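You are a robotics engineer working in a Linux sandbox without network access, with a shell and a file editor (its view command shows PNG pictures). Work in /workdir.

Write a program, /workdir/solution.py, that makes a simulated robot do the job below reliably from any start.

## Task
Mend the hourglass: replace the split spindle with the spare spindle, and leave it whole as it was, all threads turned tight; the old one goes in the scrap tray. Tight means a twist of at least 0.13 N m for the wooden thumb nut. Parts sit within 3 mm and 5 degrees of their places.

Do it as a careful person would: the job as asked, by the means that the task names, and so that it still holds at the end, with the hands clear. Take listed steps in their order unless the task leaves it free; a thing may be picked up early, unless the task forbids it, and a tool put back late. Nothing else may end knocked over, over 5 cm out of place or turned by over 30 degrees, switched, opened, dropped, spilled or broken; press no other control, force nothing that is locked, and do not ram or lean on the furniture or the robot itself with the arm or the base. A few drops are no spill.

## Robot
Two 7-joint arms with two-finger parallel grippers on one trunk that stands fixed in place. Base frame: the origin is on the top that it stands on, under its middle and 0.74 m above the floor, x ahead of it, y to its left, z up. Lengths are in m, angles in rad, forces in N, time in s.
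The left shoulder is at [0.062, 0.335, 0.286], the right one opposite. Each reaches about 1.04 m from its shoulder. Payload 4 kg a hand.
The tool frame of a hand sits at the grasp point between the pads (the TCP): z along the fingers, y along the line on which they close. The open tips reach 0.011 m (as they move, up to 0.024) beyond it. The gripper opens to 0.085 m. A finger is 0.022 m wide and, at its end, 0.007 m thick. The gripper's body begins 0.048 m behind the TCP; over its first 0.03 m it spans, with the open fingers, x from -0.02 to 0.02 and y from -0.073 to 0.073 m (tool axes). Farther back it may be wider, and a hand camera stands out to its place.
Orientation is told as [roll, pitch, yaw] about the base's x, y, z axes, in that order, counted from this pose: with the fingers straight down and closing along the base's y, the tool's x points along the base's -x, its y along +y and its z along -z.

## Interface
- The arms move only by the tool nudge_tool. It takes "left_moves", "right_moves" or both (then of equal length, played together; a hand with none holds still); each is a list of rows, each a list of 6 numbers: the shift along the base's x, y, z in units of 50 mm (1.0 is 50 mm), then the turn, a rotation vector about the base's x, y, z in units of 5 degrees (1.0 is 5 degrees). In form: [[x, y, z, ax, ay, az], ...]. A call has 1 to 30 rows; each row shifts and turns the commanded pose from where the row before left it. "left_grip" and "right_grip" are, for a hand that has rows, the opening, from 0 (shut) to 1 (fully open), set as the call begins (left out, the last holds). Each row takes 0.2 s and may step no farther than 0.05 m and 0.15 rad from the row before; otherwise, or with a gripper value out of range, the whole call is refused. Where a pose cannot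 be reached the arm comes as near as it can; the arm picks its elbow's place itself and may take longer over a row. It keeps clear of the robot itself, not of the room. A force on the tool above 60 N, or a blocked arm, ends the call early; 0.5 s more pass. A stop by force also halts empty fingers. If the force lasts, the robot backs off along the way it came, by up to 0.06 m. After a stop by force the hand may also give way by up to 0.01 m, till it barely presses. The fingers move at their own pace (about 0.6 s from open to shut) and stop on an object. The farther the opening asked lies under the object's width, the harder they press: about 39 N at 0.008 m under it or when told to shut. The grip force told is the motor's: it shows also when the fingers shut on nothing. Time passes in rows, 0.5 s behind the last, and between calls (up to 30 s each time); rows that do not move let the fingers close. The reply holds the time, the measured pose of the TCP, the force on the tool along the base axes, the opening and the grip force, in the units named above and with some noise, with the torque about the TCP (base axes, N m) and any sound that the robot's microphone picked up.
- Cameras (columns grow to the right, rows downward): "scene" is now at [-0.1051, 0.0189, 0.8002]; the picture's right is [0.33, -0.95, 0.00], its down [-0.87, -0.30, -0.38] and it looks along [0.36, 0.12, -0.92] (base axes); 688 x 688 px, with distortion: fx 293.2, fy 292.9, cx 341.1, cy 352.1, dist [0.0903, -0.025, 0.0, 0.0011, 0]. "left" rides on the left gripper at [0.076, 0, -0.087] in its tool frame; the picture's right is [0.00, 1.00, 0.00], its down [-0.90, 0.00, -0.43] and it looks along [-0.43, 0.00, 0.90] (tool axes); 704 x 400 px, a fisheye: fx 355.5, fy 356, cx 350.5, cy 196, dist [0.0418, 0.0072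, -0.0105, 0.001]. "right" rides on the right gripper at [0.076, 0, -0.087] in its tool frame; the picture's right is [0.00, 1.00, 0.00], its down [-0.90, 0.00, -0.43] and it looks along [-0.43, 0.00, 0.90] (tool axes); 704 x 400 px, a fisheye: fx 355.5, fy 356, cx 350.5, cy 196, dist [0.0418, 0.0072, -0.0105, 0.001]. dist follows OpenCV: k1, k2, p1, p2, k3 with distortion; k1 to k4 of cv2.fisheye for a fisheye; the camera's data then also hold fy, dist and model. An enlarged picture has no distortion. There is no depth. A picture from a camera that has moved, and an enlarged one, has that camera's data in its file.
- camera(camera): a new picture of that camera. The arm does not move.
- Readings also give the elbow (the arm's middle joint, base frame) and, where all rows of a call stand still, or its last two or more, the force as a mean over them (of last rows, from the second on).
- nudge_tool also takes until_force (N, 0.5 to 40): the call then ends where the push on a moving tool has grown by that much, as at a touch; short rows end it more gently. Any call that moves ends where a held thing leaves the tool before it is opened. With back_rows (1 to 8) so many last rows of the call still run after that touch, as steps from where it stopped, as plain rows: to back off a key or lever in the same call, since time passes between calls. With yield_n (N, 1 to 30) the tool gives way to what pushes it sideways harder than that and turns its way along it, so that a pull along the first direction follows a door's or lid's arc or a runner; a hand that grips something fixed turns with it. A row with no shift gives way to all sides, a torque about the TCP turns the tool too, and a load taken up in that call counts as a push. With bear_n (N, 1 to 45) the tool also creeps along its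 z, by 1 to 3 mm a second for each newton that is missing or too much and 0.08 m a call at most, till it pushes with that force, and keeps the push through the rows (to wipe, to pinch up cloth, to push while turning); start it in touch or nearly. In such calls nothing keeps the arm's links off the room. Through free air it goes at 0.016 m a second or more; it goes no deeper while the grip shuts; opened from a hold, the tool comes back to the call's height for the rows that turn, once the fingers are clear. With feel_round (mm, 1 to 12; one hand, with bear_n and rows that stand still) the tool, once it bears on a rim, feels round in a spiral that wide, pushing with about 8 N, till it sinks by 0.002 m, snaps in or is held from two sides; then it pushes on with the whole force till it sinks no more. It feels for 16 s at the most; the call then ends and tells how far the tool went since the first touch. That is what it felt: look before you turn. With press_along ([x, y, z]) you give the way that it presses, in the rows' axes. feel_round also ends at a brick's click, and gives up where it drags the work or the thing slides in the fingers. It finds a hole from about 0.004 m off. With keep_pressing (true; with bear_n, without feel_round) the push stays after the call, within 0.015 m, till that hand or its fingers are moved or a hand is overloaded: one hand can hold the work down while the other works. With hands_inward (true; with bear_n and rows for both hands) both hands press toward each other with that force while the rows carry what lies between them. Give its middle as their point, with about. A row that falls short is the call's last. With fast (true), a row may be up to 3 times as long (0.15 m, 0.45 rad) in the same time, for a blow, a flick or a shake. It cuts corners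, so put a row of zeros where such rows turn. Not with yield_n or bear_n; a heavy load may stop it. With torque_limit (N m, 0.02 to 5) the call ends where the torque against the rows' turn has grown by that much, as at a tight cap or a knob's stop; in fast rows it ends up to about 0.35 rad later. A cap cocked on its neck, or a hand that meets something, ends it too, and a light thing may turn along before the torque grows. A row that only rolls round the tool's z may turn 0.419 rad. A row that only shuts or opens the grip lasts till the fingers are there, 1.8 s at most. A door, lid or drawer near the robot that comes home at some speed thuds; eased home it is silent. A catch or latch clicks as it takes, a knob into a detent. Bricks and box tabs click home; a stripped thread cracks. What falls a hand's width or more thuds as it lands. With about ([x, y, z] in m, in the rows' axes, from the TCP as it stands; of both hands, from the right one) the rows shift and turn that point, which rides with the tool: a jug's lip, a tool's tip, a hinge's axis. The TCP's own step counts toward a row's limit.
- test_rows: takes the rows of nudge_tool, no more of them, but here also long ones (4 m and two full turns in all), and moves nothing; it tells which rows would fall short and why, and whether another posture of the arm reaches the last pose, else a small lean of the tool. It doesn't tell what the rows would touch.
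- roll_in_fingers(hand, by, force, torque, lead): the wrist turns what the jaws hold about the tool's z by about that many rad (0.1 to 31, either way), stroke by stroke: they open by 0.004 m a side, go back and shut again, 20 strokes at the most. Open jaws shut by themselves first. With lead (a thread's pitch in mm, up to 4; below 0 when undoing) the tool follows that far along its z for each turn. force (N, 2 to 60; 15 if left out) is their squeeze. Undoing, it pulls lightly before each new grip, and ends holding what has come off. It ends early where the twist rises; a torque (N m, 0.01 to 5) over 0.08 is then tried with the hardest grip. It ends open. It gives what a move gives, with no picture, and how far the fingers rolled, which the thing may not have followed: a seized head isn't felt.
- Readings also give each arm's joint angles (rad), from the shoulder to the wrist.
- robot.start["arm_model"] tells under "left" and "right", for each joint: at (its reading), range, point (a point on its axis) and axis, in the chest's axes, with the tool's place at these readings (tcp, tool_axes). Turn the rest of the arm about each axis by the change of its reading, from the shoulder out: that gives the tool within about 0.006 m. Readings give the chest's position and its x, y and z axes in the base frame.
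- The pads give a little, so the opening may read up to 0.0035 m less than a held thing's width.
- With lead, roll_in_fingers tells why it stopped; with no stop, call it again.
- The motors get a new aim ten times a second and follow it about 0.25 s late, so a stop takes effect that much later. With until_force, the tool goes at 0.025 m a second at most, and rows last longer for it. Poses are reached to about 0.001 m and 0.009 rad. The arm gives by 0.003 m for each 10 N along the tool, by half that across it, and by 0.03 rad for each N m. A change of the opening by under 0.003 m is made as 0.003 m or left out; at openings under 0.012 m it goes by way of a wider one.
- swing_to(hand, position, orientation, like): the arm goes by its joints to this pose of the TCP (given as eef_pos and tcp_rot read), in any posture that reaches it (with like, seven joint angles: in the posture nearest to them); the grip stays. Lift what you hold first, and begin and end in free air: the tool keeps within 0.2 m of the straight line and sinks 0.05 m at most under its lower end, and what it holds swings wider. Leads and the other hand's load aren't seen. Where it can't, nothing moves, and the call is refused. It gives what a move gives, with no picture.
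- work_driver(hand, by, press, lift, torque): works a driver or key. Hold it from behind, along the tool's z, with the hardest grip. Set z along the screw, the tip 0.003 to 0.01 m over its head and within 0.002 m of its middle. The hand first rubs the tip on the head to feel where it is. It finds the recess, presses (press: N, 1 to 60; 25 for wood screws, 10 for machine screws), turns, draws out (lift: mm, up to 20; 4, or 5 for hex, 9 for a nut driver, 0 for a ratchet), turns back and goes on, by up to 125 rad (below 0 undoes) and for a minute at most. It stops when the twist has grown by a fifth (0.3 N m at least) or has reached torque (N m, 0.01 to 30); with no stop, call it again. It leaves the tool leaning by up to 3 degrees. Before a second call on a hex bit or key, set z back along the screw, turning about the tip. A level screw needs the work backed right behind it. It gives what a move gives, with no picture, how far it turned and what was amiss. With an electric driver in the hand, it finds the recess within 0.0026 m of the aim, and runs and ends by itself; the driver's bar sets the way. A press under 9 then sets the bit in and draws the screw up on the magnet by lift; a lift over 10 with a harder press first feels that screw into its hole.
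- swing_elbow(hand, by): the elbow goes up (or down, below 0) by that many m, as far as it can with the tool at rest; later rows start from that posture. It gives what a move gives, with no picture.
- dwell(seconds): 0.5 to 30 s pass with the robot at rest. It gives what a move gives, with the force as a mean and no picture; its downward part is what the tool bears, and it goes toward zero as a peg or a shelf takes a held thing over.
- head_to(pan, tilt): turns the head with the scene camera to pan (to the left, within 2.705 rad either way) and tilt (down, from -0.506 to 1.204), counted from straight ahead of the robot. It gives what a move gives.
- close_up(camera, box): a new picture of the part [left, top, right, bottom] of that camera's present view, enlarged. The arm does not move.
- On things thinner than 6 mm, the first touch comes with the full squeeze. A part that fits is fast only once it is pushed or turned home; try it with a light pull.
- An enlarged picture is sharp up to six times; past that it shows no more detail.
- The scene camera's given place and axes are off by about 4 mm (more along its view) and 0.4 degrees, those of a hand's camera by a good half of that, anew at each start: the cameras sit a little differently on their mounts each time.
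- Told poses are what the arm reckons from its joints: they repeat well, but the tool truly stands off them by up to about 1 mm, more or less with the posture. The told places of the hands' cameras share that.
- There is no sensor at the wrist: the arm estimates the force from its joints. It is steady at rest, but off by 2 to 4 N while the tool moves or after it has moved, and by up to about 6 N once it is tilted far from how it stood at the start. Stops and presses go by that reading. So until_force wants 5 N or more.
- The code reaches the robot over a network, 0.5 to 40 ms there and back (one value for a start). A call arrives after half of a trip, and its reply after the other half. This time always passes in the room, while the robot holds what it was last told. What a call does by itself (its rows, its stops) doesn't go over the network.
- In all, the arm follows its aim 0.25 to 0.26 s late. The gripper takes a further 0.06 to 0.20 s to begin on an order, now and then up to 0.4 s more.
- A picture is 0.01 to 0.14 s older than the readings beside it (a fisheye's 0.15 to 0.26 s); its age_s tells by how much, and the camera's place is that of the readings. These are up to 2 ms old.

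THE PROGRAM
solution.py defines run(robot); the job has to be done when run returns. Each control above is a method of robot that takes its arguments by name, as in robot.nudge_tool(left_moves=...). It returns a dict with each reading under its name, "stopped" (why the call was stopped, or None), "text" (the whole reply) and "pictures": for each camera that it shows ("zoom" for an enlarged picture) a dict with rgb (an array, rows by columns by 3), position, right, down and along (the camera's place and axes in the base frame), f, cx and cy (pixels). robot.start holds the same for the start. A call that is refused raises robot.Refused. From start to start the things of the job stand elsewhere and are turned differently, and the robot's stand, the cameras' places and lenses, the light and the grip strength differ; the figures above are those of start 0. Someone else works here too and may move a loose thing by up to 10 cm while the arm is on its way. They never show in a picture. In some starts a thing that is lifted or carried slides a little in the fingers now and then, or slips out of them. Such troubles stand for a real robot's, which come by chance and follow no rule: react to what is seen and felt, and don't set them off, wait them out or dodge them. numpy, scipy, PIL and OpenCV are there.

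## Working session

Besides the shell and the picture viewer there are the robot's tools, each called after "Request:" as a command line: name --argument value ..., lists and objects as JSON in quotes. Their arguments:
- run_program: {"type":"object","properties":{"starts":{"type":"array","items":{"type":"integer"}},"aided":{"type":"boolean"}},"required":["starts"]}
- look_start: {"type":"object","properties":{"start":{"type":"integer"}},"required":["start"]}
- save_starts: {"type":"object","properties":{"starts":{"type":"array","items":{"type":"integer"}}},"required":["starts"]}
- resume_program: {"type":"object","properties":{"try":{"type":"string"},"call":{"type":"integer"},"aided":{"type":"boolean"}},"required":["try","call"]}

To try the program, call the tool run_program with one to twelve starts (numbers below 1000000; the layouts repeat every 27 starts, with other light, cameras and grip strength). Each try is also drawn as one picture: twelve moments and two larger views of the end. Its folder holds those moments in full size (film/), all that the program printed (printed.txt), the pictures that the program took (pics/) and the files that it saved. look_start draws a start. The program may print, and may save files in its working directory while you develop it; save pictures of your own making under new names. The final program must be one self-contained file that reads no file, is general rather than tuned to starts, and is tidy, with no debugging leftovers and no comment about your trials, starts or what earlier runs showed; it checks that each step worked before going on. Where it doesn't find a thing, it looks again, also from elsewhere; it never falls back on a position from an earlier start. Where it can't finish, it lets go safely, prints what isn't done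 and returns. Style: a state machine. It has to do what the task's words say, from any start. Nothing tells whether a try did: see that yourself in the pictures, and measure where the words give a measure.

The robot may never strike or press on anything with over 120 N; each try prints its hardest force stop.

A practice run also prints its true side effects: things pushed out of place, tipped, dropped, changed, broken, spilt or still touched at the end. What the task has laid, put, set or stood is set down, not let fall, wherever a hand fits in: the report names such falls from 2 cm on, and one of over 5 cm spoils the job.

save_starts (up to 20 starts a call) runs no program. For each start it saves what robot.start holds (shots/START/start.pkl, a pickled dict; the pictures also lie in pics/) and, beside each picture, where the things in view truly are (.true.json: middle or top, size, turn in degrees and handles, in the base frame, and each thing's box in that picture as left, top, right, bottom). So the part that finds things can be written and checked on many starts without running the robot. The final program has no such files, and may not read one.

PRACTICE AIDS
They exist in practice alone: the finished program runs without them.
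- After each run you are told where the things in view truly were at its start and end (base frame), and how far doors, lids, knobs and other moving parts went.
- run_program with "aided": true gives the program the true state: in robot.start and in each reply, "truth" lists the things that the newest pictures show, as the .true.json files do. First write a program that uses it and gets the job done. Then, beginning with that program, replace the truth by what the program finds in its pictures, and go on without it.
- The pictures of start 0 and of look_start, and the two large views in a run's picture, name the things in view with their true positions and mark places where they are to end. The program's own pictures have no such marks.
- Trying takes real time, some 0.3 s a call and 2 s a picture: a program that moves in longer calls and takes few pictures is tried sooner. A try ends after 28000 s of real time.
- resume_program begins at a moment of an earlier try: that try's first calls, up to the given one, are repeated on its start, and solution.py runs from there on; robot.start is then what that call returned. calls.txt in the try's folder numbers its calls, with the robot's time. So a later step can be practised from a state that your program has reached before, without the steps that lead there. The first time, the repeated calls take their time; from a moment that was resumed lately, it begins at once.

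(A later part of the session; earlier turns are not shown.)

```bash
cd /workdir; cat src/c_find.py src/d_fit.py
```

```text
def nut_marks(view, grey, chart, foot):
    """How well each cell looks like the place of a nut that stands at this height."""
    wood = chart.lay(view, foot + 0.013, cherry(view.rgb, grey))
    return chart.mean(wood, 0.0095) - chart.mean(wood, 0.018, 0.013)


def rod_marks(view, grey, chart):
    """How well each cell looks like the place of a bare rod's end."""
    metal = brass(view.rgb, grey)
    shaft = np.mean([chart.lay(view, ROD_TOP - depth, metal) for depth in (0.002, 0.007)], axis=0)
    return chart.mean(shaft, 0.0025) - chart.mean(shaft, 0.009, 0.006) \
        - 0.5 * chart.mean(chart.lay(view, ROD_TOP + 0.01, metal), 0.0025)


def find_hourglass(view, grey, guess, half, step, nuts=(0, 1, 2)):
    """The pose of the hourglass from these nuts and the other rods' ends, and how well they show (0 to 1)."""
    chart = Chart(guess, half, step)
    nut_map, rod_map = nut_marks(view, grey, chart, PLATE_TOP), rod_marks(view, grey, chart)
    best = (0.0, np.array(guess))
    for angle in guess[2] + np.radians(np.arange(-60, 60, 2.0)):
        three = np.array([chart.shifted(nut_map if k in nuts else rod_map, rod)
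                          for k, rod in enumerate(rod_places((0, 0, angle), 0))])
        score = np.sqrt(np.maximum(three.min(0), 0) * np.maximum(three.mean(0), 0))
        place, cell = chart.peak(score)
        if score[cell] > best[0]:
            best = (score[cell], np.array([*place, angle]))
    return best[1], best[0]


def oblong(length, width, angle, step):
    """A turned rectangle as an averaging kernel."""
    reach = int(np.hypot(length, width) / 2 / step) + 1
    x, y = np.mgrid[-reach:reach + 1, -reach:reach + 1] * step
    along, across = x * np.cos(angle) + y * np.sin(angle), y * np.cos(angle) - x * np.sin(angle)
    kernel = ramp(length / 2 - abs(along), -step / 2, step / 2) * ramp(width / 2 - abs(across), -step / 2, step / 2)
    return kernel / kernel.sum()


def find_tray(view, grey, middle, half):
    """The tray's pose (x, y, bearing of its length) and the share of it that shows."""
    red, yellow, _ = tints(view.rgb, grey)
    chart = Chart(middle, half, 0.003)
    paint = chart.lay(view, TRAY_SIZE[2], ramp(red - yellow, 0.25, 0.4))
    best = (0.0, None)
    for angle in np.radians(np.arange(0, 180, 3)):
        score = cv2.filter2D(paint, -1, oblong(*TRAY_SIZE[:2], angle, chart.step), borderType=cv2.BORDER_CONSTANT)
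        _, cell = chart.peak(score)
        if score[cell] > best[0]:
            best = (score[cell], np.array([*chart.xy[score > 0.995 * score[cell]].mean(0), angle]))
    return best[1], best[0]


def find_spare(view, grey, middle, half, step):
    """Where an upright cherry spindle stands in a yellow block, and how well that shows."""
    red, yellow, bright = tints(view.rgb, grey)
    chart = Chart(middle, half, step)
    block = ramp(yellow - red, 0.04, 0.12) * ramp(yellow, 0.18, 0.28) * ramp(bright, -0.6, -0.3)
    wood = ramp(red, 0.15, 0.3) * ramp(yellow, 0.08, 0.2) * ramp(red - yellow, -0.12, -0.04) \
        * ramp(yellow - red, -0.45, -0.3)
    heights = np.linspace(0.03, SPARE_TOP - 0.004, 12)
    shaft = np.mean([chart.lay(view, z, wood) for z in heights], axis=0)
    slim = chart.mean(shaft, 0.004) - chart.mean(shaft, 0.016, 0.011)
    score = np.maximum(slim, 0) * np.sqrt(np.clip(chart.mean(chart.lay(view, 0.02, block), 0.04), 0, 0.3) / 0.3)
    place, cell = chart.peak(score)
    return place, score[cell]


def find_printed_sheets(view, grey):
    """Outlines, on the table's level, of the printed sheets that stand about."""
    light = view.rgb[..., 1]
    paper = cv2.morphologyEx(light, cv2.MORPH_CLOSE, np.ones((9, 9), np.uint8))
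    red, yellow, _ = tints(cv2.dilate(view.rgb, np.ones((9, 9), np.uint8)), grey)
    marks = ((paper > 1.15 * grey[1]) & (light < 0.8 * paper) & (np.hypot(red, yellow) < 0.17)).astype(np.uint8)
    dense = cv2.blur(marks.astype(np.float32), (61, 61)) > 0.025
    count, labels = cv2.connectedComponents(cv2.dilate(dense.astype(np.uint8), np.ones((25, 25), np.uint8)))
    sheets = []
    for label in range(1, count):
        rows, columns = np.nonzero((labels == label) & (marks > 0))
        if len(rows) > 300:
            printed = np.zeros_like(marks)
            cv2.fillConvexPoly(printed, cv2.convexHull(np.column_stack([columns, rows])), 1)
            near = cv2.distanceTransform(1 - printed, cv2.DIST_L2, 3) < 60
            _, patches = cv2.connectedComponents((near & (light > 1.15 * grey[1])).astype(np.uint8))
            same_sheet = np.setdiff1d(patches[printed > 0], [0])
            rows, columns = np.nonzero(np.isin(patches, same_sheet) | (printed > 0))
            hull = cv2.convexHull(np.column_stack([columns, rows]))[:, 0]
            sheets.append(view.on_level(hull, 0.0)[:, :2])
    return sheets


def find_bare_table(view, grey, chart):
    """For each cell of the chart, how far the bare table reaches round it."""
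    red, yellow, bright = tints(cv2.GaussianBlur(view.rgb, (0, 0), 1.2), grey)
    steep = np.hypot(*np.gradient(bright)) > 0.035
    plain = (np.hypot(red, yellow) < 0.07) & (bright > -0.8) & (bright < 0.3) & ~steep
    bare = (chart.lay(view, 0.0, plain.astype(np.float32)) > 0.5).astype(np.uint8)
    count, labels, stats, _ = cv2.connectedComponentsWithStats(1 - bare)
    bare[(stats[:, cv2.CC_STAT_AREA] * chart.step ** 2 < 0.008 ** 2)[labels]] = 1
    level = chart.lay(view, 0.0, bright)
    rise = chart.shifted(level, (0.006, 0)) - chart.shifted(level, (-0.006, 0))
    bare[abs(np.median(rise, axis=1)) > 0.06] = 0
    count, labels = cv2.connectedComponents(cv2.erode(bare, np.ones((3, 3), np.uint8)), connectivity=4)
    under_robot = labels[np.linalg.norm(chart.xy, axis=2) < 0.13]
    keep = [label for label in range(1, count) if (under_robot == label).sum() * chart.step ** 2 > 0.03 ** 2]
    table = np.pad(np.isin(labels, keep), 1).astype(np.uint8)
    return cv2.distanceTransform(table, cv2.DIST_L2, 5)[1:-1, 1:-1] * chart.step


def find_split(view, grey, pose):
    """Which spindle is the grey one, and by how much the next is warmer in colour."""
    red, yellow, _ = tints(view.rgb, grey)
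    rim = np.array([0.0058 * heading(angle) for angle in np.arange(24) * TAU / 24])
    warmth = [np.median(view.sample(view.project(head + rim)[None], red)) for head in rod_places(pose, SPINDLE_TOP)]
    return int(np.argmin(warmth)), np.diff(np.sort(warmth))[0]


def find_lying_top(view, grey, near):
    """Where a dark brown disc of the top's size lies on the table, and how well that shows."""
    red, _, _ = tints(view.rgb, grey)
    chart = Chart(near, 0.2, 0.002)
    wood = chart.lay(view, PLATE_THICKNESS, ramp(red, 0.04, 0.12) * ramp(-red, -0.6, -0.45))
    score = chart.mean(wood, PLATE_RADIUS - 0.004) - chart.mean(wood, PLATE_RADIUS + 0.014, PLATE_RADIUS + 0.006)
    place, cell = chart.peak(score - np.linalg.norm(chart.xy - near[:2], axis=2))
    return place, score[cell]


def find_lying_nut(view, grey, near, others):
    """Where a nut stands on the table, and how well that shows. others lists (place, radius, height) of what it is not."""
    chart = Chart(near, 0.3, 0.0015)
    score = nut_marks(view, grey, chart, 0.0)
    for place, radius, height in others:
        for shadow in view.on_level(view.project([at(place, z) for z in np.linspace(0, height, 8)]), 0.013):
            score[np.linalg.norm(chart.xy - shadow[:2], axis=2) < radius] = -1
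    place, cell = chart.peak(score - np.linalg.norm(chart.xy - near[:2], axis=2))
    return place, score[cell]


def tray_filling(view, grey, tray):
    """The share of the tray's floor that something covers."""
    red, yellow, _ = tints(view.rgb, grey)
    chart = Chart(tray, 0.1, 0.002)
    other = chart.lay(view, 0.01, ramp(yellow - red, -0.3, -0.2))
    return cv2.filter2D(other, -1, oblong(0.14, 0.08, tray[2], chart.step))[50, 50]


# ---------------------------------------------------------------- outlines

class Shape:
    """Points all over a convex turned part, from (radius, height) pairs.

    With stem, the first pair is no end of the part: it only tells which way the part goes on.
    """

    def __init__(self, *profile, stem=False):
        self.points = np.array([at(radius * heading(a), z) for radius, z in profile for a in np.arange(72) * TAU / 72])
        self.stem = 72 * stem

    def outline(self, view, origin):
        """The points that lie on the part's outline in a view, and the outward normals there."""
        normals = np.array([heading(a)[:2] for a in np.arange(48) * TAU / 48])
        chosen = np.argmax(view.project(origin + self.points) @ normals.T, axis=0)
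        return self.points[chosen[chosen >= self.stem]], normals[chosen >= self.stem]


NUT = Shape((0.0083, 0.0), (0.0104, 0.004), (0.0109, 0.008), (0.01085, 0.012), (0.0105, 0.015), (0.009, 0.018),
            (0.0065, 0.02), (0.002, 0.0215))
KNOB = Shape((0.01285, 0.006), (0.0129, 0.009), (0.0133, 0.012), (0.009, 0.014), (0.004, 0.0155))
PLATE = Shape((0.0622, -0.008), (0.0619, -0.0052), (0.0582, 0.0))
COUNTERSINK = Shape((0.0038, 0.0))
BORE = Shape((0.0028, -0.001))
ROD_END = Shape((0.0025, -0.012), (0.0025, -0.0013), (0.0017, -0.0005), stem=True)
SPINDLE_HEAD = Shape((0.0075, 0.0))
SPINDLE_FOOT = Shape((0.0075, 0.02), (0.0075, 0.0), stem=True)


def edge_strength(view, pixels, normals):
    """How plainly a colour edge runs across each normal (0 to 1)."""
    down, right = np.gradient(np.sqrt(cv2.GaussianBlur(view.rgb, (0, 0), 1.5) + 10), axis=(0, 1))
    products = np.dstack([(right * right).sum(2), (right * down).sum(2), (down * down).sum(2)])
    xx, xy, yy = np.moveaxis(view.sample(pixels, products), -1, 0)
    across = xx * normals[:, 0] ** 2 + 2 * xy * normals[:, 0] * normals[:, 1] + yy * normals[:, 1] ** 2
    return ramp(np.sqrt(abs(across)) - np.sqrt(abs(xx + yy - across)), 0.01, 0.16) * view.shows(pixels)


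def edges_near(view, pixels, normals, reach):
    """The strongest colour edge within reach along each normal: its offset and its strength."""
    offsets = np.arange(-reach - 1, reach + 1.01, 0.5)
    sideways = normals[:, ::-1] * [1, -1]
    colours = np.mean([view.sample(pixels[:, None] + shift * sideways[:, None] + offsets[:, None] * normals[:, None])
                       for shift in (-1.5, 0, 1.5)], axis=0)
    slope = np.linalg.norm(np.gradient(np.sqrt(colours + 10), 0.5, axis=1), axis=2)
    best = 2 + np.argmax((slope * (1 - 0.5 * (offsets / (reach + 1)) ** 2))[:, 2:-2], axis=1)
    before, peak, after = (slope[np.arange(len(best)), best + k] for k in (-1, 0, 1))
    between = np.clip(0.5 * (before - after) / np.minimum(before - 2 * peak + after, -1e-6), -1, 1)
    crest = (peak >= before) & (peak >= after) & view.shows(pixels)
    return offsets[best] + 0.5 * between, ramp(peak, 0.04, 0.2) * crest


def adjust(misses, steps, weights, scale):
    """Robust Gauss-Newton steps on parameters that count in units of their spread and are drawn toward zero."""
    for _ in range(4):
        miss = misses(steps)
        slopes = np.array([(misses(steps + change) - miss) * 100 for change in np.eye(len(steps)) / 100])
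        pull = slopes * weights / (1 + (miss / scale) ** 2)
        steps = steps - np.linalg.solve(pull @ slopes.T + np.eye(len(steps)), pull @ miss + steps)
    return steps


def fit_outlines(sights, guess, spread, start=None):
    """Adjusts parameters until the parts' outlines lie on edges in the pictures.

    sights(parameters) lists (view, shape, its origin); spread tells how far each parameter may be off the guess.
    Returns the parameters and, for each part, the share of its outline that lies on an edge.
    """
    def misses(steps):
        return [(view.project(origin + points) * normals).sum(1) - edge
                for (view, _, origin), (points, normals, edge, _) in zip(sights(guess + steps * spread), marks)]

    guess, spread = np.array(guess, float), np.array(spread, float)
    steps = np.zeros(len(guess)) if start is None else (start - guess) / spread
    for reach in (5, 3.5, 2.5, 2.5):
        marks = []
        for view, shape, origin in sights(guess + steps * spread):
            points, normals = shape.outline(view, origin)
            pixels = view.project(origin + points)
            offsets, weights = edges_near(view, pixels, normals, reach)
            marks.append((points, normals, (pixels * normals).sum(1) + offsets, weights))
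        weights = np.concatenate([mark[3] for mark in marks])
        steps = adjust(lambda steps: np.concatenate(misses(steps)), steps, (weights / 2.5) ** 2, 0.35 * reach)
    shares = [np.mean((abs(miss) < 2) & (mark[3] > 0.2)) for miss, mark in zip(misses(steps), marks)]
    return guess + steps * spread, np.array(shares)


def match_outlines(view, parts, guess, spans):
    """Searches a grid of parameters, this far round a guess, for the best outlines, and then fits them.

    parts(parameters) lists (shape, its origin).
    """
    guess, spans = np.array(guess, float), np.array(spans, float)
    outlines = [shape.outline(view, origin) for shape, origin in parts(guess)]

    def pixels(values):
        return np.vstack([view.project(origin + points) for (_, origin), (points, _) in zip(parts(values), outlines)])

    slopes = np.array([(pixels(guess + change) - pixels(guess - change)) / 2 for change in np.diag(spans)])
    counts = np.clip(np.linalg.norm(slopes, axis=2).max(1) / 2.5, 1, 14 if len(guess) > 2 else 60).astype(int)
    grid = np.array(list(itertools.product(*[np.linspace(-1, 1, 2 * count + 1) for count in counts])))
    strength = edge_strength(view, pixels(guess) + np.tensordot(grid, slopes, 1), np.vstack([n for _, n in outlines]))
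    best = guess + spans * grid[np.argmax(strength.mean(1) * (1 - 0.1 * (grid ** 2).mean(1)))]
    return fit_outlines(lambda values: [(view, *part) for part in parts(values)], best, spans)


def rod_parts(pose, nuts):
    """What shows on each rod: its nut or its bare end."""
    return [(NUT, at(rod, PLATE_TOP)) if k in nuts else (ROD_END, rod) for k, rod in enumerate(rod_places(pose, ROD_TOP))]


def top_parts(pose, z):
    return [(PLATE, at(pose, z)), (KNOB, at(pose, z))]


def hole_parts(pose, z):
    return [(shape, hole) for hole in rod_places(pose, z) for shape in (COUNTERSINK, BORE)]


def head_parts(place):
    """The upper end of the spare in its block."""
    return [(shape, at(place, SPARE_TOP)) for shape in (SPINDLE_HEAD, COUNTERSINK, BORE)]


def fit_heights(view, pose):
    """How high each nut stands over the top, and the share of its outline that shows."""
    def sights(values):
        nuts = [(NUT, rod + height * UP) for rod, height in zip(rod_places(values, PLATE_TOP), values[3:])]
        return [(view, *part) for part in nuts + top_parts(values, PLATE_TOP)]

    values, shares = fit_outlines(sights, [*pose, 0, 0, 0], [0.003, 0.003, 0.05, 0.004, 0.004, 0.004])
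    return values[3:], shares[:3]


def fit_mount(views, grey, pose):
    """The hourglass's pose and the camera's mount, from views of the nuts from several sides.

    Also returns the share of the outlines that lie on edges.
    """
    def parts(pose):
        return rod_parts(pose, range(3)) + top_parts(pose, PLATE_TOP)

    def mounted(values):
        for view in views:
            view.correct(values[3:])
        return views

    def misses(steps):
        values = guess + steps * spread
        nuts = rod_places(values, NUT_MIDDLE)
        return np.ravel([view.project(nuts) - mark for view, mark in zip(mounted(values), marks)])

    spread = np.array([0.005, 0.005, 0.05, 0.002, 0.002, 0.003, 0.004, 0.004, 0.004])
    guess, marks = np.r_[pose, np.zeros(6)], []
    for view in mounted(guess):
        rough, _ = find_hourglass(view, grey, pose, 0.08, 0.001)
        places = [match_outlines(view, lambda place: [(NUT, at(place, PLATE_TOP))], rod[:2], [0.007] * 2)[0]
                  for rod in rod_places(rough, 0)]
        marks.append(view.project([at(place, NUT_MIDDLE) for place in places]))
    steps = adjust(misses, adjust(misses, np.zeros(9), 0.4, 30), 0.4, 3)
    values, shares = fit_outlines(lambda values: [(view, *part) for view in mounted(values) for part in parts(values)],
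                                  guess, spread, guess + steps * spread)
    return values[:3], values[3:], shares.mean()
```

```bash
cd /workdir; cat src/e_space.py src/f_plan.py
```

```text
# ---------------------------------------------------------------- room to move
# A pose is [x, y, z, lean about x, lean about y, roll]; roll is the bearing of the hand's camera.

UPPER_ARM, FOREARM, HAND_LENGTH = 0.4208, 0.3144, 0.3095
LOWEST_JOINTS = np.array([-2.9, -2.1, -1.0, 0.2, -2.6, 0.1, -2.86])
HIGHEST_JOINTS = np.array([2.9, 2.1, 1.0, 2.48, 2.6, 1.98, 2.86])
TRAVEL_HEIGHT = 0.35


def shoulder(hand):
    return np.array([0.06, 0.33 * SIDE[hand], 0.2857])


def upright(place, z, roll):
    return np.array([place[0], place[1], z, 0.0, 0.0, roll])


def leaning(place, toward, lean, roll):
    """A pose with the wrist leaning out toward a bearing."""
    return np.array([*place, -lean * np.sin(toward), lean * np.cos(toward), roll])


def raised(pose, z):
    return np.array([*pose[:2], z, *pose[3:]])


def moved(pose, shift=(0, 0, 0), roll=0.0):
    return pose + [*shift, 0, 0, roll]


def tool_axes(poses):
    poses = np.asarray(poses)
    return turn(poses[..., 3:] * [1, 1, 0]) @ turn(poses[..., 3:] * [0, 0, 1]) @ np.diag([1.0, -1.0, -1.0])


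def middle_roll(hand, place):
    """The roll that leaves the wrist midway between its stops."""
    return bearing(np.asarray(place[:2]) - shoulder(hand)[:2])


def within_stops(hand, place, roll):
    return middle_roll(hand, place) + wrap(roll - middle_roll(hand, place))


def between(start, end, step, angle_step):
    """Evenly spaced poses after start, up to end."""
    change = end - start
    turned = np.linalg.norm(change[3:5]) + abs(change[5])
    count = max(1, int(np.ceil(max(np.linalg.norm(change[:3]) / step, turned / angle_step) - 1e-6)))
    return start + change * np.arange(1, count + 1)[:, None] / count


def along(corners):
    return np.vstack([corners[0]] + [between(a, b, 0.02, 0.15) for a, b in zip(corners, corners[1:])])


def posture(hand, poses):
    """Joint angles, with the elbow straight up, and the elbow's place for each pose."""
    side, axes = SIDE[hand], tool_axes(poses)
    reach = poses[:, :3] - HAND_LENGTH * axes[:, :, 2] - shoulder(hand)
    bend = np.arccos(np.clip(((reach ** 2).sum(1) - UPPER_ARM ** 2 - FOREARM ** 2) / (2 * UPPER_ARM * FOREARM), -1, 1))
    swing = np.arctan2(reach[:, 1], reach[:, 0])
    lift = np.arctan2(np.hypot(reach[:, 0], reach[:, 1]), reach[:, 2]) \
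        - np.arctan2(FOREARM * np.sin(bend), UPPER_ARM + FOREARM * np.cos(bend))
    forearm = Rotation.from_euler("ZY", np.column_stack([swing, lift + bend])).as_matrix()
    wrist = forearm.transpose(0, 2, 1) @ axes @ np.diag([-1.0, -1.0, 1.0])
    joints = np.column_stack([-side * swing, lift, 0 * lift, bend, side * np.arctan2(wrist[:, 1, 2], wrist[:, 0, 2]),
                              np.arccos(np.clip(wrist[:, 2, 2], -1, 1)),
                              side * np.arctan2(wrist[:, 2, 1], -wrist[:, 2, 0])])
    outward = np.column_stack([np.sin(lift) * np.cos(swing), np.sin(lift) * np.sin(swing), np.cos(lift)])
    return joints, shoulder(hand) + UPPER_ARM * outward


def hand_balls(gap):
    """Balls (x, y, z, radius) in the tool frame that cover a hand, with some margin."""
    balls = [(0, 0, z, 0.055) for z in (-0.14, -0.18, -0.22, -0.26, -0.31)]
    balls += [(0, 0, -0.1, 0.048), (0.078, 0, -0.098, 0.036), (0.05, 0, -0.11, 0.03)]
    for side in (-1, 1):
        balls += [(x, side * (gap / 2 + 0.0035), z, 0.006) for x in (-0.007, 0.007) for z in (0.019, 0.009)]
        balls += [(0, side * (gap / 2 + 0.006), -0.006, 0.013), (0, side * (gap / 2 + 0.017), -0.032, 0.02),
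                  (0, side * (0.03 + gap / 5), -0.064, 0.027)]
    return np.array(balls)


def arm_balls(hand, poses, gap, load=()):
    """For each pose, the middles of balls that cover the arm and what it holds; and their radii."""
    _, elbows = posture(hand, poses)
    axes, balls = tool_axes(poses), np.vstack([hand_balls(gap), np.reshape(load, (-1, 4))])
    wrists = poses[:, :3] - HAND_LENGTH * axes[:, :, 2]
    shares = np.linspace(0, 1, 8)[:, None]
    links = [start[:, None] + shares * (elbows - start)[:, None] for start in (wrists, 0 * wrists + shoulder(hand))]
    middles = poses[:, None, :3] + balls[:, :3] @ axes.transpose(0, 2, 1)
    return np.concatenate([middles] + links, axis=1), np.r_[balls[:, 3], np.full(16, 0.055)]


def distance_to(corners, points):
    """How far points lie outside a convex outline; below zero inside it."""
    sides = np.roll(corners, -1, axis=0) - corners
    offsets = points[..., None, :] - corners
    shares = np.clip((offsets * sides).sum(-1) / np.maximum((sides ** 2).sum(-1), 1e-12), 0, 1)
    distance = np.linalg.norm(offsets - shares[..., None] * sides, axis=-1).min(-1)
    cross = sides[:, 0] * offsets[..., 1] - sides[:, 1] * offsets[..., 0]
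    return np.where((cross > 0).all(-1) | (cross < 0).all(-1), -distance, distance)


def rectangle(pose, length, width):
    return np.array([(at(pose, 0) + a * length / 2 * heading(pose[2]) + b * width / 2 * heading(pose[2] + TAU / 4))[:2]
                     for a, b in ((1, 1), (-1, 1), (-1, -1), (1, -1))])


class Bench:
    """The table's bare places and all that stands on it, as upright prisms."""

    def __init__(self):
        self.chart = Chart((0.12, 0.0), 0.39, 0.003)
        self.bare = np.zeros(self.chart.xy.shape[:2])
        self.prisms = {}
        self.put("post bracket", rectangle((0.01, 0, 0), 0.12, 0.056), 0.0, 0.125)
        self.put("post foot", (0, 0), 0.05, 0.06)
        for k, z in enumerate(np.arange(0.12, 0.8, 0.06)):
            self.put(f"post {k}", (-0.29 * (z - 0.09), 0), 0.03, z + 0.06, z)
        for hand in SIDE:
            self.put(f"{hand} column", shoulder(hand)[:2], 0.048, 0.3)

    def put(self, name, corners, radius, high, low=-1.0):
        self.prisms[name] = (np.reshape(corners, (-1, 2)), radius, low, high)

    def remove(self, prefix):
        self.prisms = {name: prism for name, prism in self.prisms.items() if not name.startswith(prefix)}

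    def put_sheet(self, name, corners, facing):
        """A standing card, which slopes away from its long edge that faces a place."""
        corners = cv2.convexHull(corners.astype(np.float32))[:, 0]
        rough = cv2.approxPolyDP(corners, 0.012, True)[:, 0]
        sides = np.roll(rough, -1, axis=0) - rough
        inward = sides[:, ::-1] * [-1, 1]
        inward *= np.sign((inward * (rough.mean(0) - rough)).sum(1, keepdims=True))
        toward = rough.mean(0) - facing[:2]
        front = np.argmax(inward @ toward)
        back = bearing(inward[front])
        for k, low in enumerate((0.0, 0.07, 0.14, 0.21)):
            middle = at(rough[front], 0) + (0.985 + low / 3) * heading(back)
            area, part = cv2.intersectConvexConvex(corners, rectangle((*middle[:2], back), 2, 3).astype(np.float32))
            if area > 0:
                self.put(f"{name} {k}", part.astype(float), 0.0, low + 0.07)

    def put_hourglass(self, pose, with_top=True):
        self.remove("hourglass")
        self.put("hourglass base", pose[:2], PLATE_RADIUS, 0.028)
        for k, (radius, low, high) in enumerate([(0.027, 0, 0.06), (0.02, 0, 0.07), (0.012, 0, 0.15),
                                                 (0.02, 0.104, 0.15), (0.027, 0.114, 0.15)]):
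            self.put(f"hourglass glass {k}", pose[:2], radius, high, low)
        for k, rod in enumerate(rod_places(pose, 0)):
            self.put(f"hourglass rod {k}", rod[:2], 0.0075, ROD_TOP + 0.013 * with_top)
        if with_top:
            self.put("hourglass top", pose[:2], PLATE_RADIUS, PLATE_TOP, SPINDLE_TOP)
            self.put("hourglass knob", pose[:2], 0.013, PLATE_TOP + 0.016, PLATE_TOP)

    def gaps(self, hand, poses, gap, other=None, load=(), ignore=()):
        """For each pose, the least room round the arm; -1 where it is out of reach.

        other is the pose of the other hand.
        """
        poses = np.atleast_2d(poses)
        joints, _ = posture(hand, poses)
        middles, radii = arm_balls(hand, poses, gap, load)
        least = np.where(((joints > LOWEST_JOINTS) & (joints < HIGHEST_JOINTS)).all(1), 1.0, -1.0)
        for name, (corners, radius, low, high) in self.prisms.items():
            if name.startswith(tuple(ignore)):
                continue
            some = slice(-16) if name == f"{hand} column" else slice(None)
            aside = distance_to(corners, middles[:, some, :2]) - radius
            above = np.maximum(middles[:, some, 2] - high, low - middles[:, some, 2])
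            away = np.hypot(np.maximum(aside, 0), np.maximum(above, 0)) + np.minimum(np.maximum(aside, above), 0)
            least = np.minimum(least, (away - radii[some]).min(1))
        if other is not None:
            other_middles, other_radii = arm_balls(other_hand(hand), other[None], 0.04)
            apart = np.linalg.norm(middles[:, :, None] - other_middles[0], axis=-1) - radii[:, None] - other_radii
            least = np.minimum(least, apart.min((1, 2)))
        return least

    def room(self, hand, corners, gap, **details):
        """The least room along a path through these poses."""
        poses = along(corners)
        joints, _ = posture(hand, poses)
        if len(poses) > 1 and abs(np.diff(joints, axis=0)).max() > 1.0:
            return -1.0
        return self.gaps(hand, poses, gap, **details).min()

    def route(self, hand, start, end, height, gap, **details):
        """Poses at this height that lead from over start to over end, straight or round the post; None if none do."""
        start, end = raised(start, height), raised(end, height)
        rolls = ((start[5] + end[5]) / 2, within_stops(hand, (0.15, 0), 0.0))
        for detour in [[]] + [[upright((x, 0), height, roll)] for x in (0.13, 0.2) for roll in rolls]:
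            if self.room(hand, [start, *detour, end], gap, **details) > 0:
                return [start, *detour, end]
        return None

    def roll_range(self, hand, place, z, gap, **details):
        """The widest span of rolls through which an upright hand can turn at a place."""
        rolls = middle_roll(hand, place) + np.linspace(-2.65, 2.65, 29)
        free = self.gaps(hand, [upright(place, z, roll) for roll in rolls], gap, **details) > 0
        changes = np.flatnonzero(np.diff(np.r_[False, free, False])).reshape(-1, 2)
        first, past = max(changes, key=lambda span: span[1] - span[0], default=(14, 15))
        return rolls[first], rolls[past - 1]

    def grip_at(self, hand, place, z, gap, roll, **details):
        """The roomiest upright pose at a place, as near this roll as may be, and its room."""
        poses = np.array([upright(place, z, middle_roll(hand, place) + turned) for turned in np.linspace(-2.5, 2.5, 15)])
        gaps = np.minimum(self.gaps(hand, poses, gap, **details), 0.02)
        best = np.argmax(gaps - 0.001 * abs(poses[:, 5] - roll))
        return poses[best], gaps[best]

    def spots(self, radius, near):
        """Bare places with room for a thing of this radius, nearest first."""
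        places = self.chart.xy[::4, ::4][self.bare[::4, ::4] > radius]
        for name, (corners, size, low, _) in self.prisms.items():
            if low < 0.03:
                places = places[distance_to(corners, places) - size > radius]
        return places[np.argsort(np.linalg.norm(places - near[:2], axis=1))]


def other_hand(hand):
    return "left" if hand == "right" else "right"


def rest_pose(hand):
    place = (0.33, 0.4 * SIDE[hand])
    return upright(place, 0.45, within_stops(hand, place, -1.55 * SIDE[hand]))


# ---------------------------------------------------------------- plans

# The TCP's height over a gripped nut's foot, the top's upper face and the spindles' upper ends.
NUT_GRIP, KNOB_GRIP, SPARE_GRIP, SPLIT_GRIP = 0.027, 0.0265, -0.008, 0.009
# The TCP's heights for looking at the hourglass, a nut or the top on the table and the tray, and for carrying.
LOOK_HEIGHT, NUT_LOOK_HEIGHT, TOP_LOOK_HEIGHT, TRAY_LOOK_HEIGHT = 0.225, 0.062, 0.078, 0.25
CARRY_HEIGHT, SPINDLE_CARRY_HEIGHT = 0.235, 0.32
# Openings of the fingers.
NUT_WIDTH, NUT_LIGHT, NUT_CLEAR = 0.0212, 0.018, 0.034
SPINDLE_WIDTH, SPINDLE_LIGHT, SPINDLE_CLEAR = 0.0143, 0.011, 0.028
KNOB_WIDTH, KNOB_CLEAR = 0.0255, 0.04
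SHUT, OPEN = 0.0, 0.085
# Balls in the tool frame that cover a held part.
NUT_LOAD = [(0, 0, 0.016, 0.014)]
TOP_LOAD = [(*(0.052 * heading(a))[:2], 0.032, 0.014) for a in np.arange(16) * TAU / 16]
SPINDLE_LOAD = [(0, 0, z, 0.012) for z in np.linspace(0.03, 0.12, 6)]


def best_of(plans):
    return max(filter(None, plans), key=lambda plan: plan["merit"], default=None)


def stroke_range(bench, hand, rod, other):
    return bench.roll_range(hand, rod, PLATE_TOP + NUT_GRIP, NUT_CLEAR, other=other, ignore=["hourglass"])


def hold_path(rod, toward, lean, hand):
    """From travel height to a slanted grip on a spindle's waist, with the camera underneath."""
    waist = at(rod, 0.075)
    pose = leaning(waist, toward, lean, within_stops(hand, waist + 0.25 * heading(toward), toward))
    back = -tool_axes(pose)[:, 2]
    ready = moved(pose, 0.075 * back + 0.02 * heading(toward))
    return [raised(ready, TRAVEL_HEIGHT), ready, moved(pose, 0.045 * back), moved(pose, 0.013 * back)]


def hold_options(bench, helper, glass):
    """The best few ways (merit, rod, path) to a grip on a spindle that leave the other hand room at the other rods."""
    worker, rods, options = other_hand(helper), rod_places(glass, 0), []
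    for k, offset, lean in itertools.product(range(3), np.radians(np.arange(-48, 49, 6)), np.radians([44, 52, 60])):
        path = hold_path(rods[k], glass[2] + k * TAU / 3 + offset, lean, helper)
        if bench.gaps(helper, path, SPINDLE_CLEAR, ignore=[f"hourglass rod {k}"]).min() > 0:
            room = bench.room(helper, path, SPINDLE_CLEAR, other=rest_pose(worker), ignore=[f"hourglass rod {k}"])
            far_room = bench.room(helper, path, SPINDLE_CLEAR, ignore=["hourglass"])
            if room > 0:
                merit = 20 * min(far_room, 0.03) + 60 * min(room, 0.004) - 0.5 * offset ** 2 - abs(lean - 0.9)
                options.append((merit, k, path))
    for merit, k, path in sorted(options, key=lambda option: -option[0])[:10]:
        spans = [np.ptp(stroke_range(bench, worker, rod, path[-1])) for rod in rods[:k] + rods[k + 1:]]
        if min(spans) > 1.2:
            yield merit + 0.2 * np.mean(spans), k, path


def nuts_in_reach(bench, hand, nuts, other):
    """Those of the nuts that a hand can take from their places on the table, or can find such places for."""
    poses = [upright(spot, NUT_GRIP, middle_roll(hand, spot) + roll)
             for spot in bench.spots(0.026, other)[::11] for roll in (-1.6, 0, 1.6)]
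    roomy = any(spot is None for spot in nuts.values()) \
        and (bench.gaps(hand, poses, KNOB_CLEAR, other=other) > 0.006).sum() > 5
    return {k for k, spot in nuts.items() if (roomy if spot is None else bench.grip_at(
        hand, spot, NUT_GRIP, NUT_CLEAR, 0, other=other, ignore=[f"nut {k}"])[1] > 0.002)}


def plan_hold(bench, glass, home, nuts):
    """How one hand steadies the hourglass by a spindle while the other turns the nuts of the other two rods.

    nuts maps each nut that is still to be turned to its place on the table, or to None. The plan's spin is the
    angle by which the hourglass has to be turned first; home is the bearing at which it belongs.
    """
    plans = []
    for twist in (0, 0.35, -0.35, 0.7, -0.7, 1.05):
        bench.put_hourglass(glass + [0, 0, twist])
        for helper in SIDE:
            for merit, rod, path in hold_options(bench, helper, glass + [0, 0, twist]):
                reached = nuts_in_reach(bench, other_hand(helper), nuts, path[-1])
                for third in (0, 1, -1):
                    spin, served = wrap(twist + third * TAU / 3), reached - {(rod - third) % 3}
                    bother = 0.4 * (abs(spin) > 0.1) + 0.2 * (abs(wrap(glass[2] + spin - home)) > 0.2)
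                    if served:
                        plans.append(dict(merit=merit + 2 * len(served) - bother, hand=helper, rod=rod, path=path,
                                          spin=spin, nuts=served))
        if plans:
            break
    bench.put_hourglass(glass)
    return best_of(plans)


def plan_turning(bench, hand, glass, angle):
    """The grip on the knob with which a hand turns the hourglass by this angle, or as far as it can."""
    low, high = bench.roll_range(hand, glass, PLATE_TOP + KNOB_GRIP, KNOB_CLEAR, other=rest_pose(other_hand(hand)),
                                 ignore=["hourglass"])
    angle = np.clip(angle, low - high, high - low)
    if high > low:
        return dict(merit=high - low + np.linalg.norm(glass[:2] - shoulder(hand)[:2]), hand=hand, angle=angle,
                    grip=upright(glass, PLATE_TOP + KNOB_GRIP, (low + high - angle) / 2))
    return None


def plan_parking(bench, hand, start, radius, grip_height, load, other):
    """A bare spot to which a gripped part can be taken from start, as the pose in which it is let go of."""
    details = dict(other=other, load=load)
    for margin in (0.018, 0.006):
        for spot in bench.spots(radius + margin / 3, start):
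            end, room = bench.grip_at(hand, spot, grip_height, KNOB_CLEAR, start[5], other=other)
            if room > margin and bench.room(hand, [raised(end, CARRY_HEIGHT), end], KNOB_CLEAR, **details) > margin:
                route = bench.route(hand, start, end, CARRY_HEIGHT, KNOB_WIDTH, **details)
                if route:
                    return dict(merit=10 * margin - np.linalg.norm(spot - start[:2]), hand=hand, grip=start,
                                route=route, end=end)
    return None


def plan_lifting(bench, hand, glass):
    """The grip on the top's knob and the way to a bare spot."""
    other = rest_pose(other_hand(hand))
    grip, room = bench.grip_at(hand, glass, PLATE_TOP + KNOB_GRIP, KNOB_CLEAR, middle_roll(hand, glass), other=other,
                               ignore=["hourglass"])
    if room > 0:
        return plan_parking(bench, hand, grip, PLATE_RADIUS + 0.003, PLATE_THICKNESS + KNOB_GRIP, TOP_LOAD, other)
    return None


def plan_capping(bench, hand, glass, top):
    """The grip on the lying top's knob and the pose in which the top is back on its rods."""
    plans, details = [], dict(other=rest_pose(other_hand(hand)), ignore=["top", "hourglass"])
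    for roll in middle_roll(hand, top) + np.linspace(-2.6, 2.6, 27):
        grip = upright(top, PLATE_THICKNESS + KNOB_GRIP, roll)
        seat = upright(glass, PLATE_TOP + KNOB_GRIP, within_stops(hand, glass, roll + glass[2] - top[2]))
        room = min(bench.room(hand, [raised(grip, CARRY_HEIGHT), grip], KNOB_CLEAR, load=TOP_LOAD, **details),
                   bench.gaps(hand, [raised(grip, TOP_LOOK_HEIGHT), seat], OPEN, **details).min())
        route = room > 0 and bench.route(hand, grip, seat, CARRY_HEIGHT, KNOB_WIDTH, load=TOP_LOAD, **details)
        if route:
            merit = min(room, 0.02) - 0.002 * abs(seat[5] - roll) - 0.001 * abs(seat[5] - middle_roll(hand, glass))
            plans.append(dict(merit=merit, hand=hand, grip=grip, route=route, seat=seat))
    return best_of(plans)


def spindle_grips(bench, hand, glass, k, z):
    """Upright grips on the head of spindle k that keep the fingers off the glass, the squarest first."""
    rod, options = rod_places(glass, 0)[k], []
    for side, offset in itertools.product((0, np.pi), (0, -0.25, 0.25)):
        grip = upright(rod, z, within_stops(hand, rod, glass[2] + k * TAU / 3 + side + offset))
        if bench.room(hand, [raised(grip, TRAVEL_HEIGHT), grip], SPINDLE_CLEAR, other=rest_pose(other_hand(hand)),
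                      ignore=[f"hourglass rod {k}"]) > 0:
            options.append((abs(offset) + 0.05 * abs(grip[5] - middle_roll(hand, rod)), grip))
    return [grip for _, grip in sorted(options, key=lambda option: option[0])]


def lay_path(tray, toward, lean, roll):
    """Poses that set a spindle's foot in the tray and let it swivel in the fingers until it lies."""
    hinge = SPLIT_GRIP + 0.006
    length = SPINDLE_LENGTH - 0.006
    foot = at(tray, 0.009) - 0.056 * heading(toward)
    poses = []
    for share in np.linspace(0, 1, 9):
        slope = lean + share * (np.radians(86.5) - lean)
        head = foot + length * (np.sin(slope) * heading(toward) + np.cos(slope) * UP)
        pose = leaning(head, toward, lean * (1 - share), roll)
        poses.append(moved(pose, -hinge * tool_axes(pose)[:, 2]))
    return poses


def plan_laying(bench, hand, start, tray):
    """With a spindle in the hand: the ways from start to over the tray, on down to it, and through the laying."""
    plans, details = [], dict(other=rest_pose(other_hand(hand)), ignore=["tray"])
    for toward in tray[2] + np.add.outer((0, np.pi), (0, -0.3, 0.3)).ravel():
        for side, lean in itertools.product((0, np.pi), (0.7, 0.56, 0.44)):
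            roll = within_stops(hand, tray, toward + side)
            laying = lay_path(tray, toward, lean, roll)
            descent = [upright(tray, TRAY_LOOK_HEIGHT, roll), raised(laying[0], 0.2), moved(laying[0], 0.012 * UP)]
            room = min(bench.room(hand, laying + [raised(laying[-1], 0.16), descent[0]], SPINDLE_CLEAR, **details),
                       bench.room(hand, descent, SPINDLE_WIDTH, load=SPINDLE_LOAD, **details))
            route = room > 0 and bench.route(hand, start, descent[0], SPINDLE_CARRY_HEIGHT, SPINDLE_WIDTH,
                                             load=SPINDLE_LOAD, **details)
            if route:
                merit = min(room, 0.02) + 0.08 * lean - 0.001 * abs(roll - start[5]) - 0.02 * abs(np.sin(toward - tray[2]))
                plans.append(dict(merit=merit, route=route, descent=descent, laying=laying))
    return best_of(plans)


def plan_pulling(bench, hand, glass, k, tray):
    """A grip on the split spindle with which the hand can also lay it in the tray."""
    for grip in spindle_grips(bench, hand, glass, k, SPINDLE_TOP + SPLIT_GRIP)[:3]:
        laying = plan_laying(bench, hand, grip, tray)
        if laying:
            return dict(merit=laying["merit"], hand=hand, grip=grip)
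    return None


def plan_fetching(bench, hand, glass, k, spare):
    """The grip on the spare in its block and the grip with which it ends on rod k."""
    plans, details = [], dict(other=rest_pose(other_hand(hand)), ignore=["spare"])
    for seat in spindle_grips(bench, hand, glass, k, SPINDLE_TOP + SPARE_GRIP)[:3]:
        for roll in middle_roll(hand, spare) + np.linspace(-2.6, 2.6, 27):
            grip = upright(spare, SPARE_TOP + SPARE_GRIP, roll)
            room = bench.room(hand, [raised(grip, SPINDLE_CARRY_HEIGHT), grip], NUT_CLEAR, **details)
            route = room > 0 and bench.route(hand, grip, seat, SPINDLE_CARRY_HEIGHT, SPINDLE_WIDTH, load=SPINDLE_LOAD,
                                             **details)
            if route:
                merit = min(room, 0.02) - 0.002 * abs(roll - seat[5])
                plans.append(dict(merit=merit, hand=hand, grip=grip, route=route, seat=seat))
        if plans:
            break
    return best_of(plans)
```

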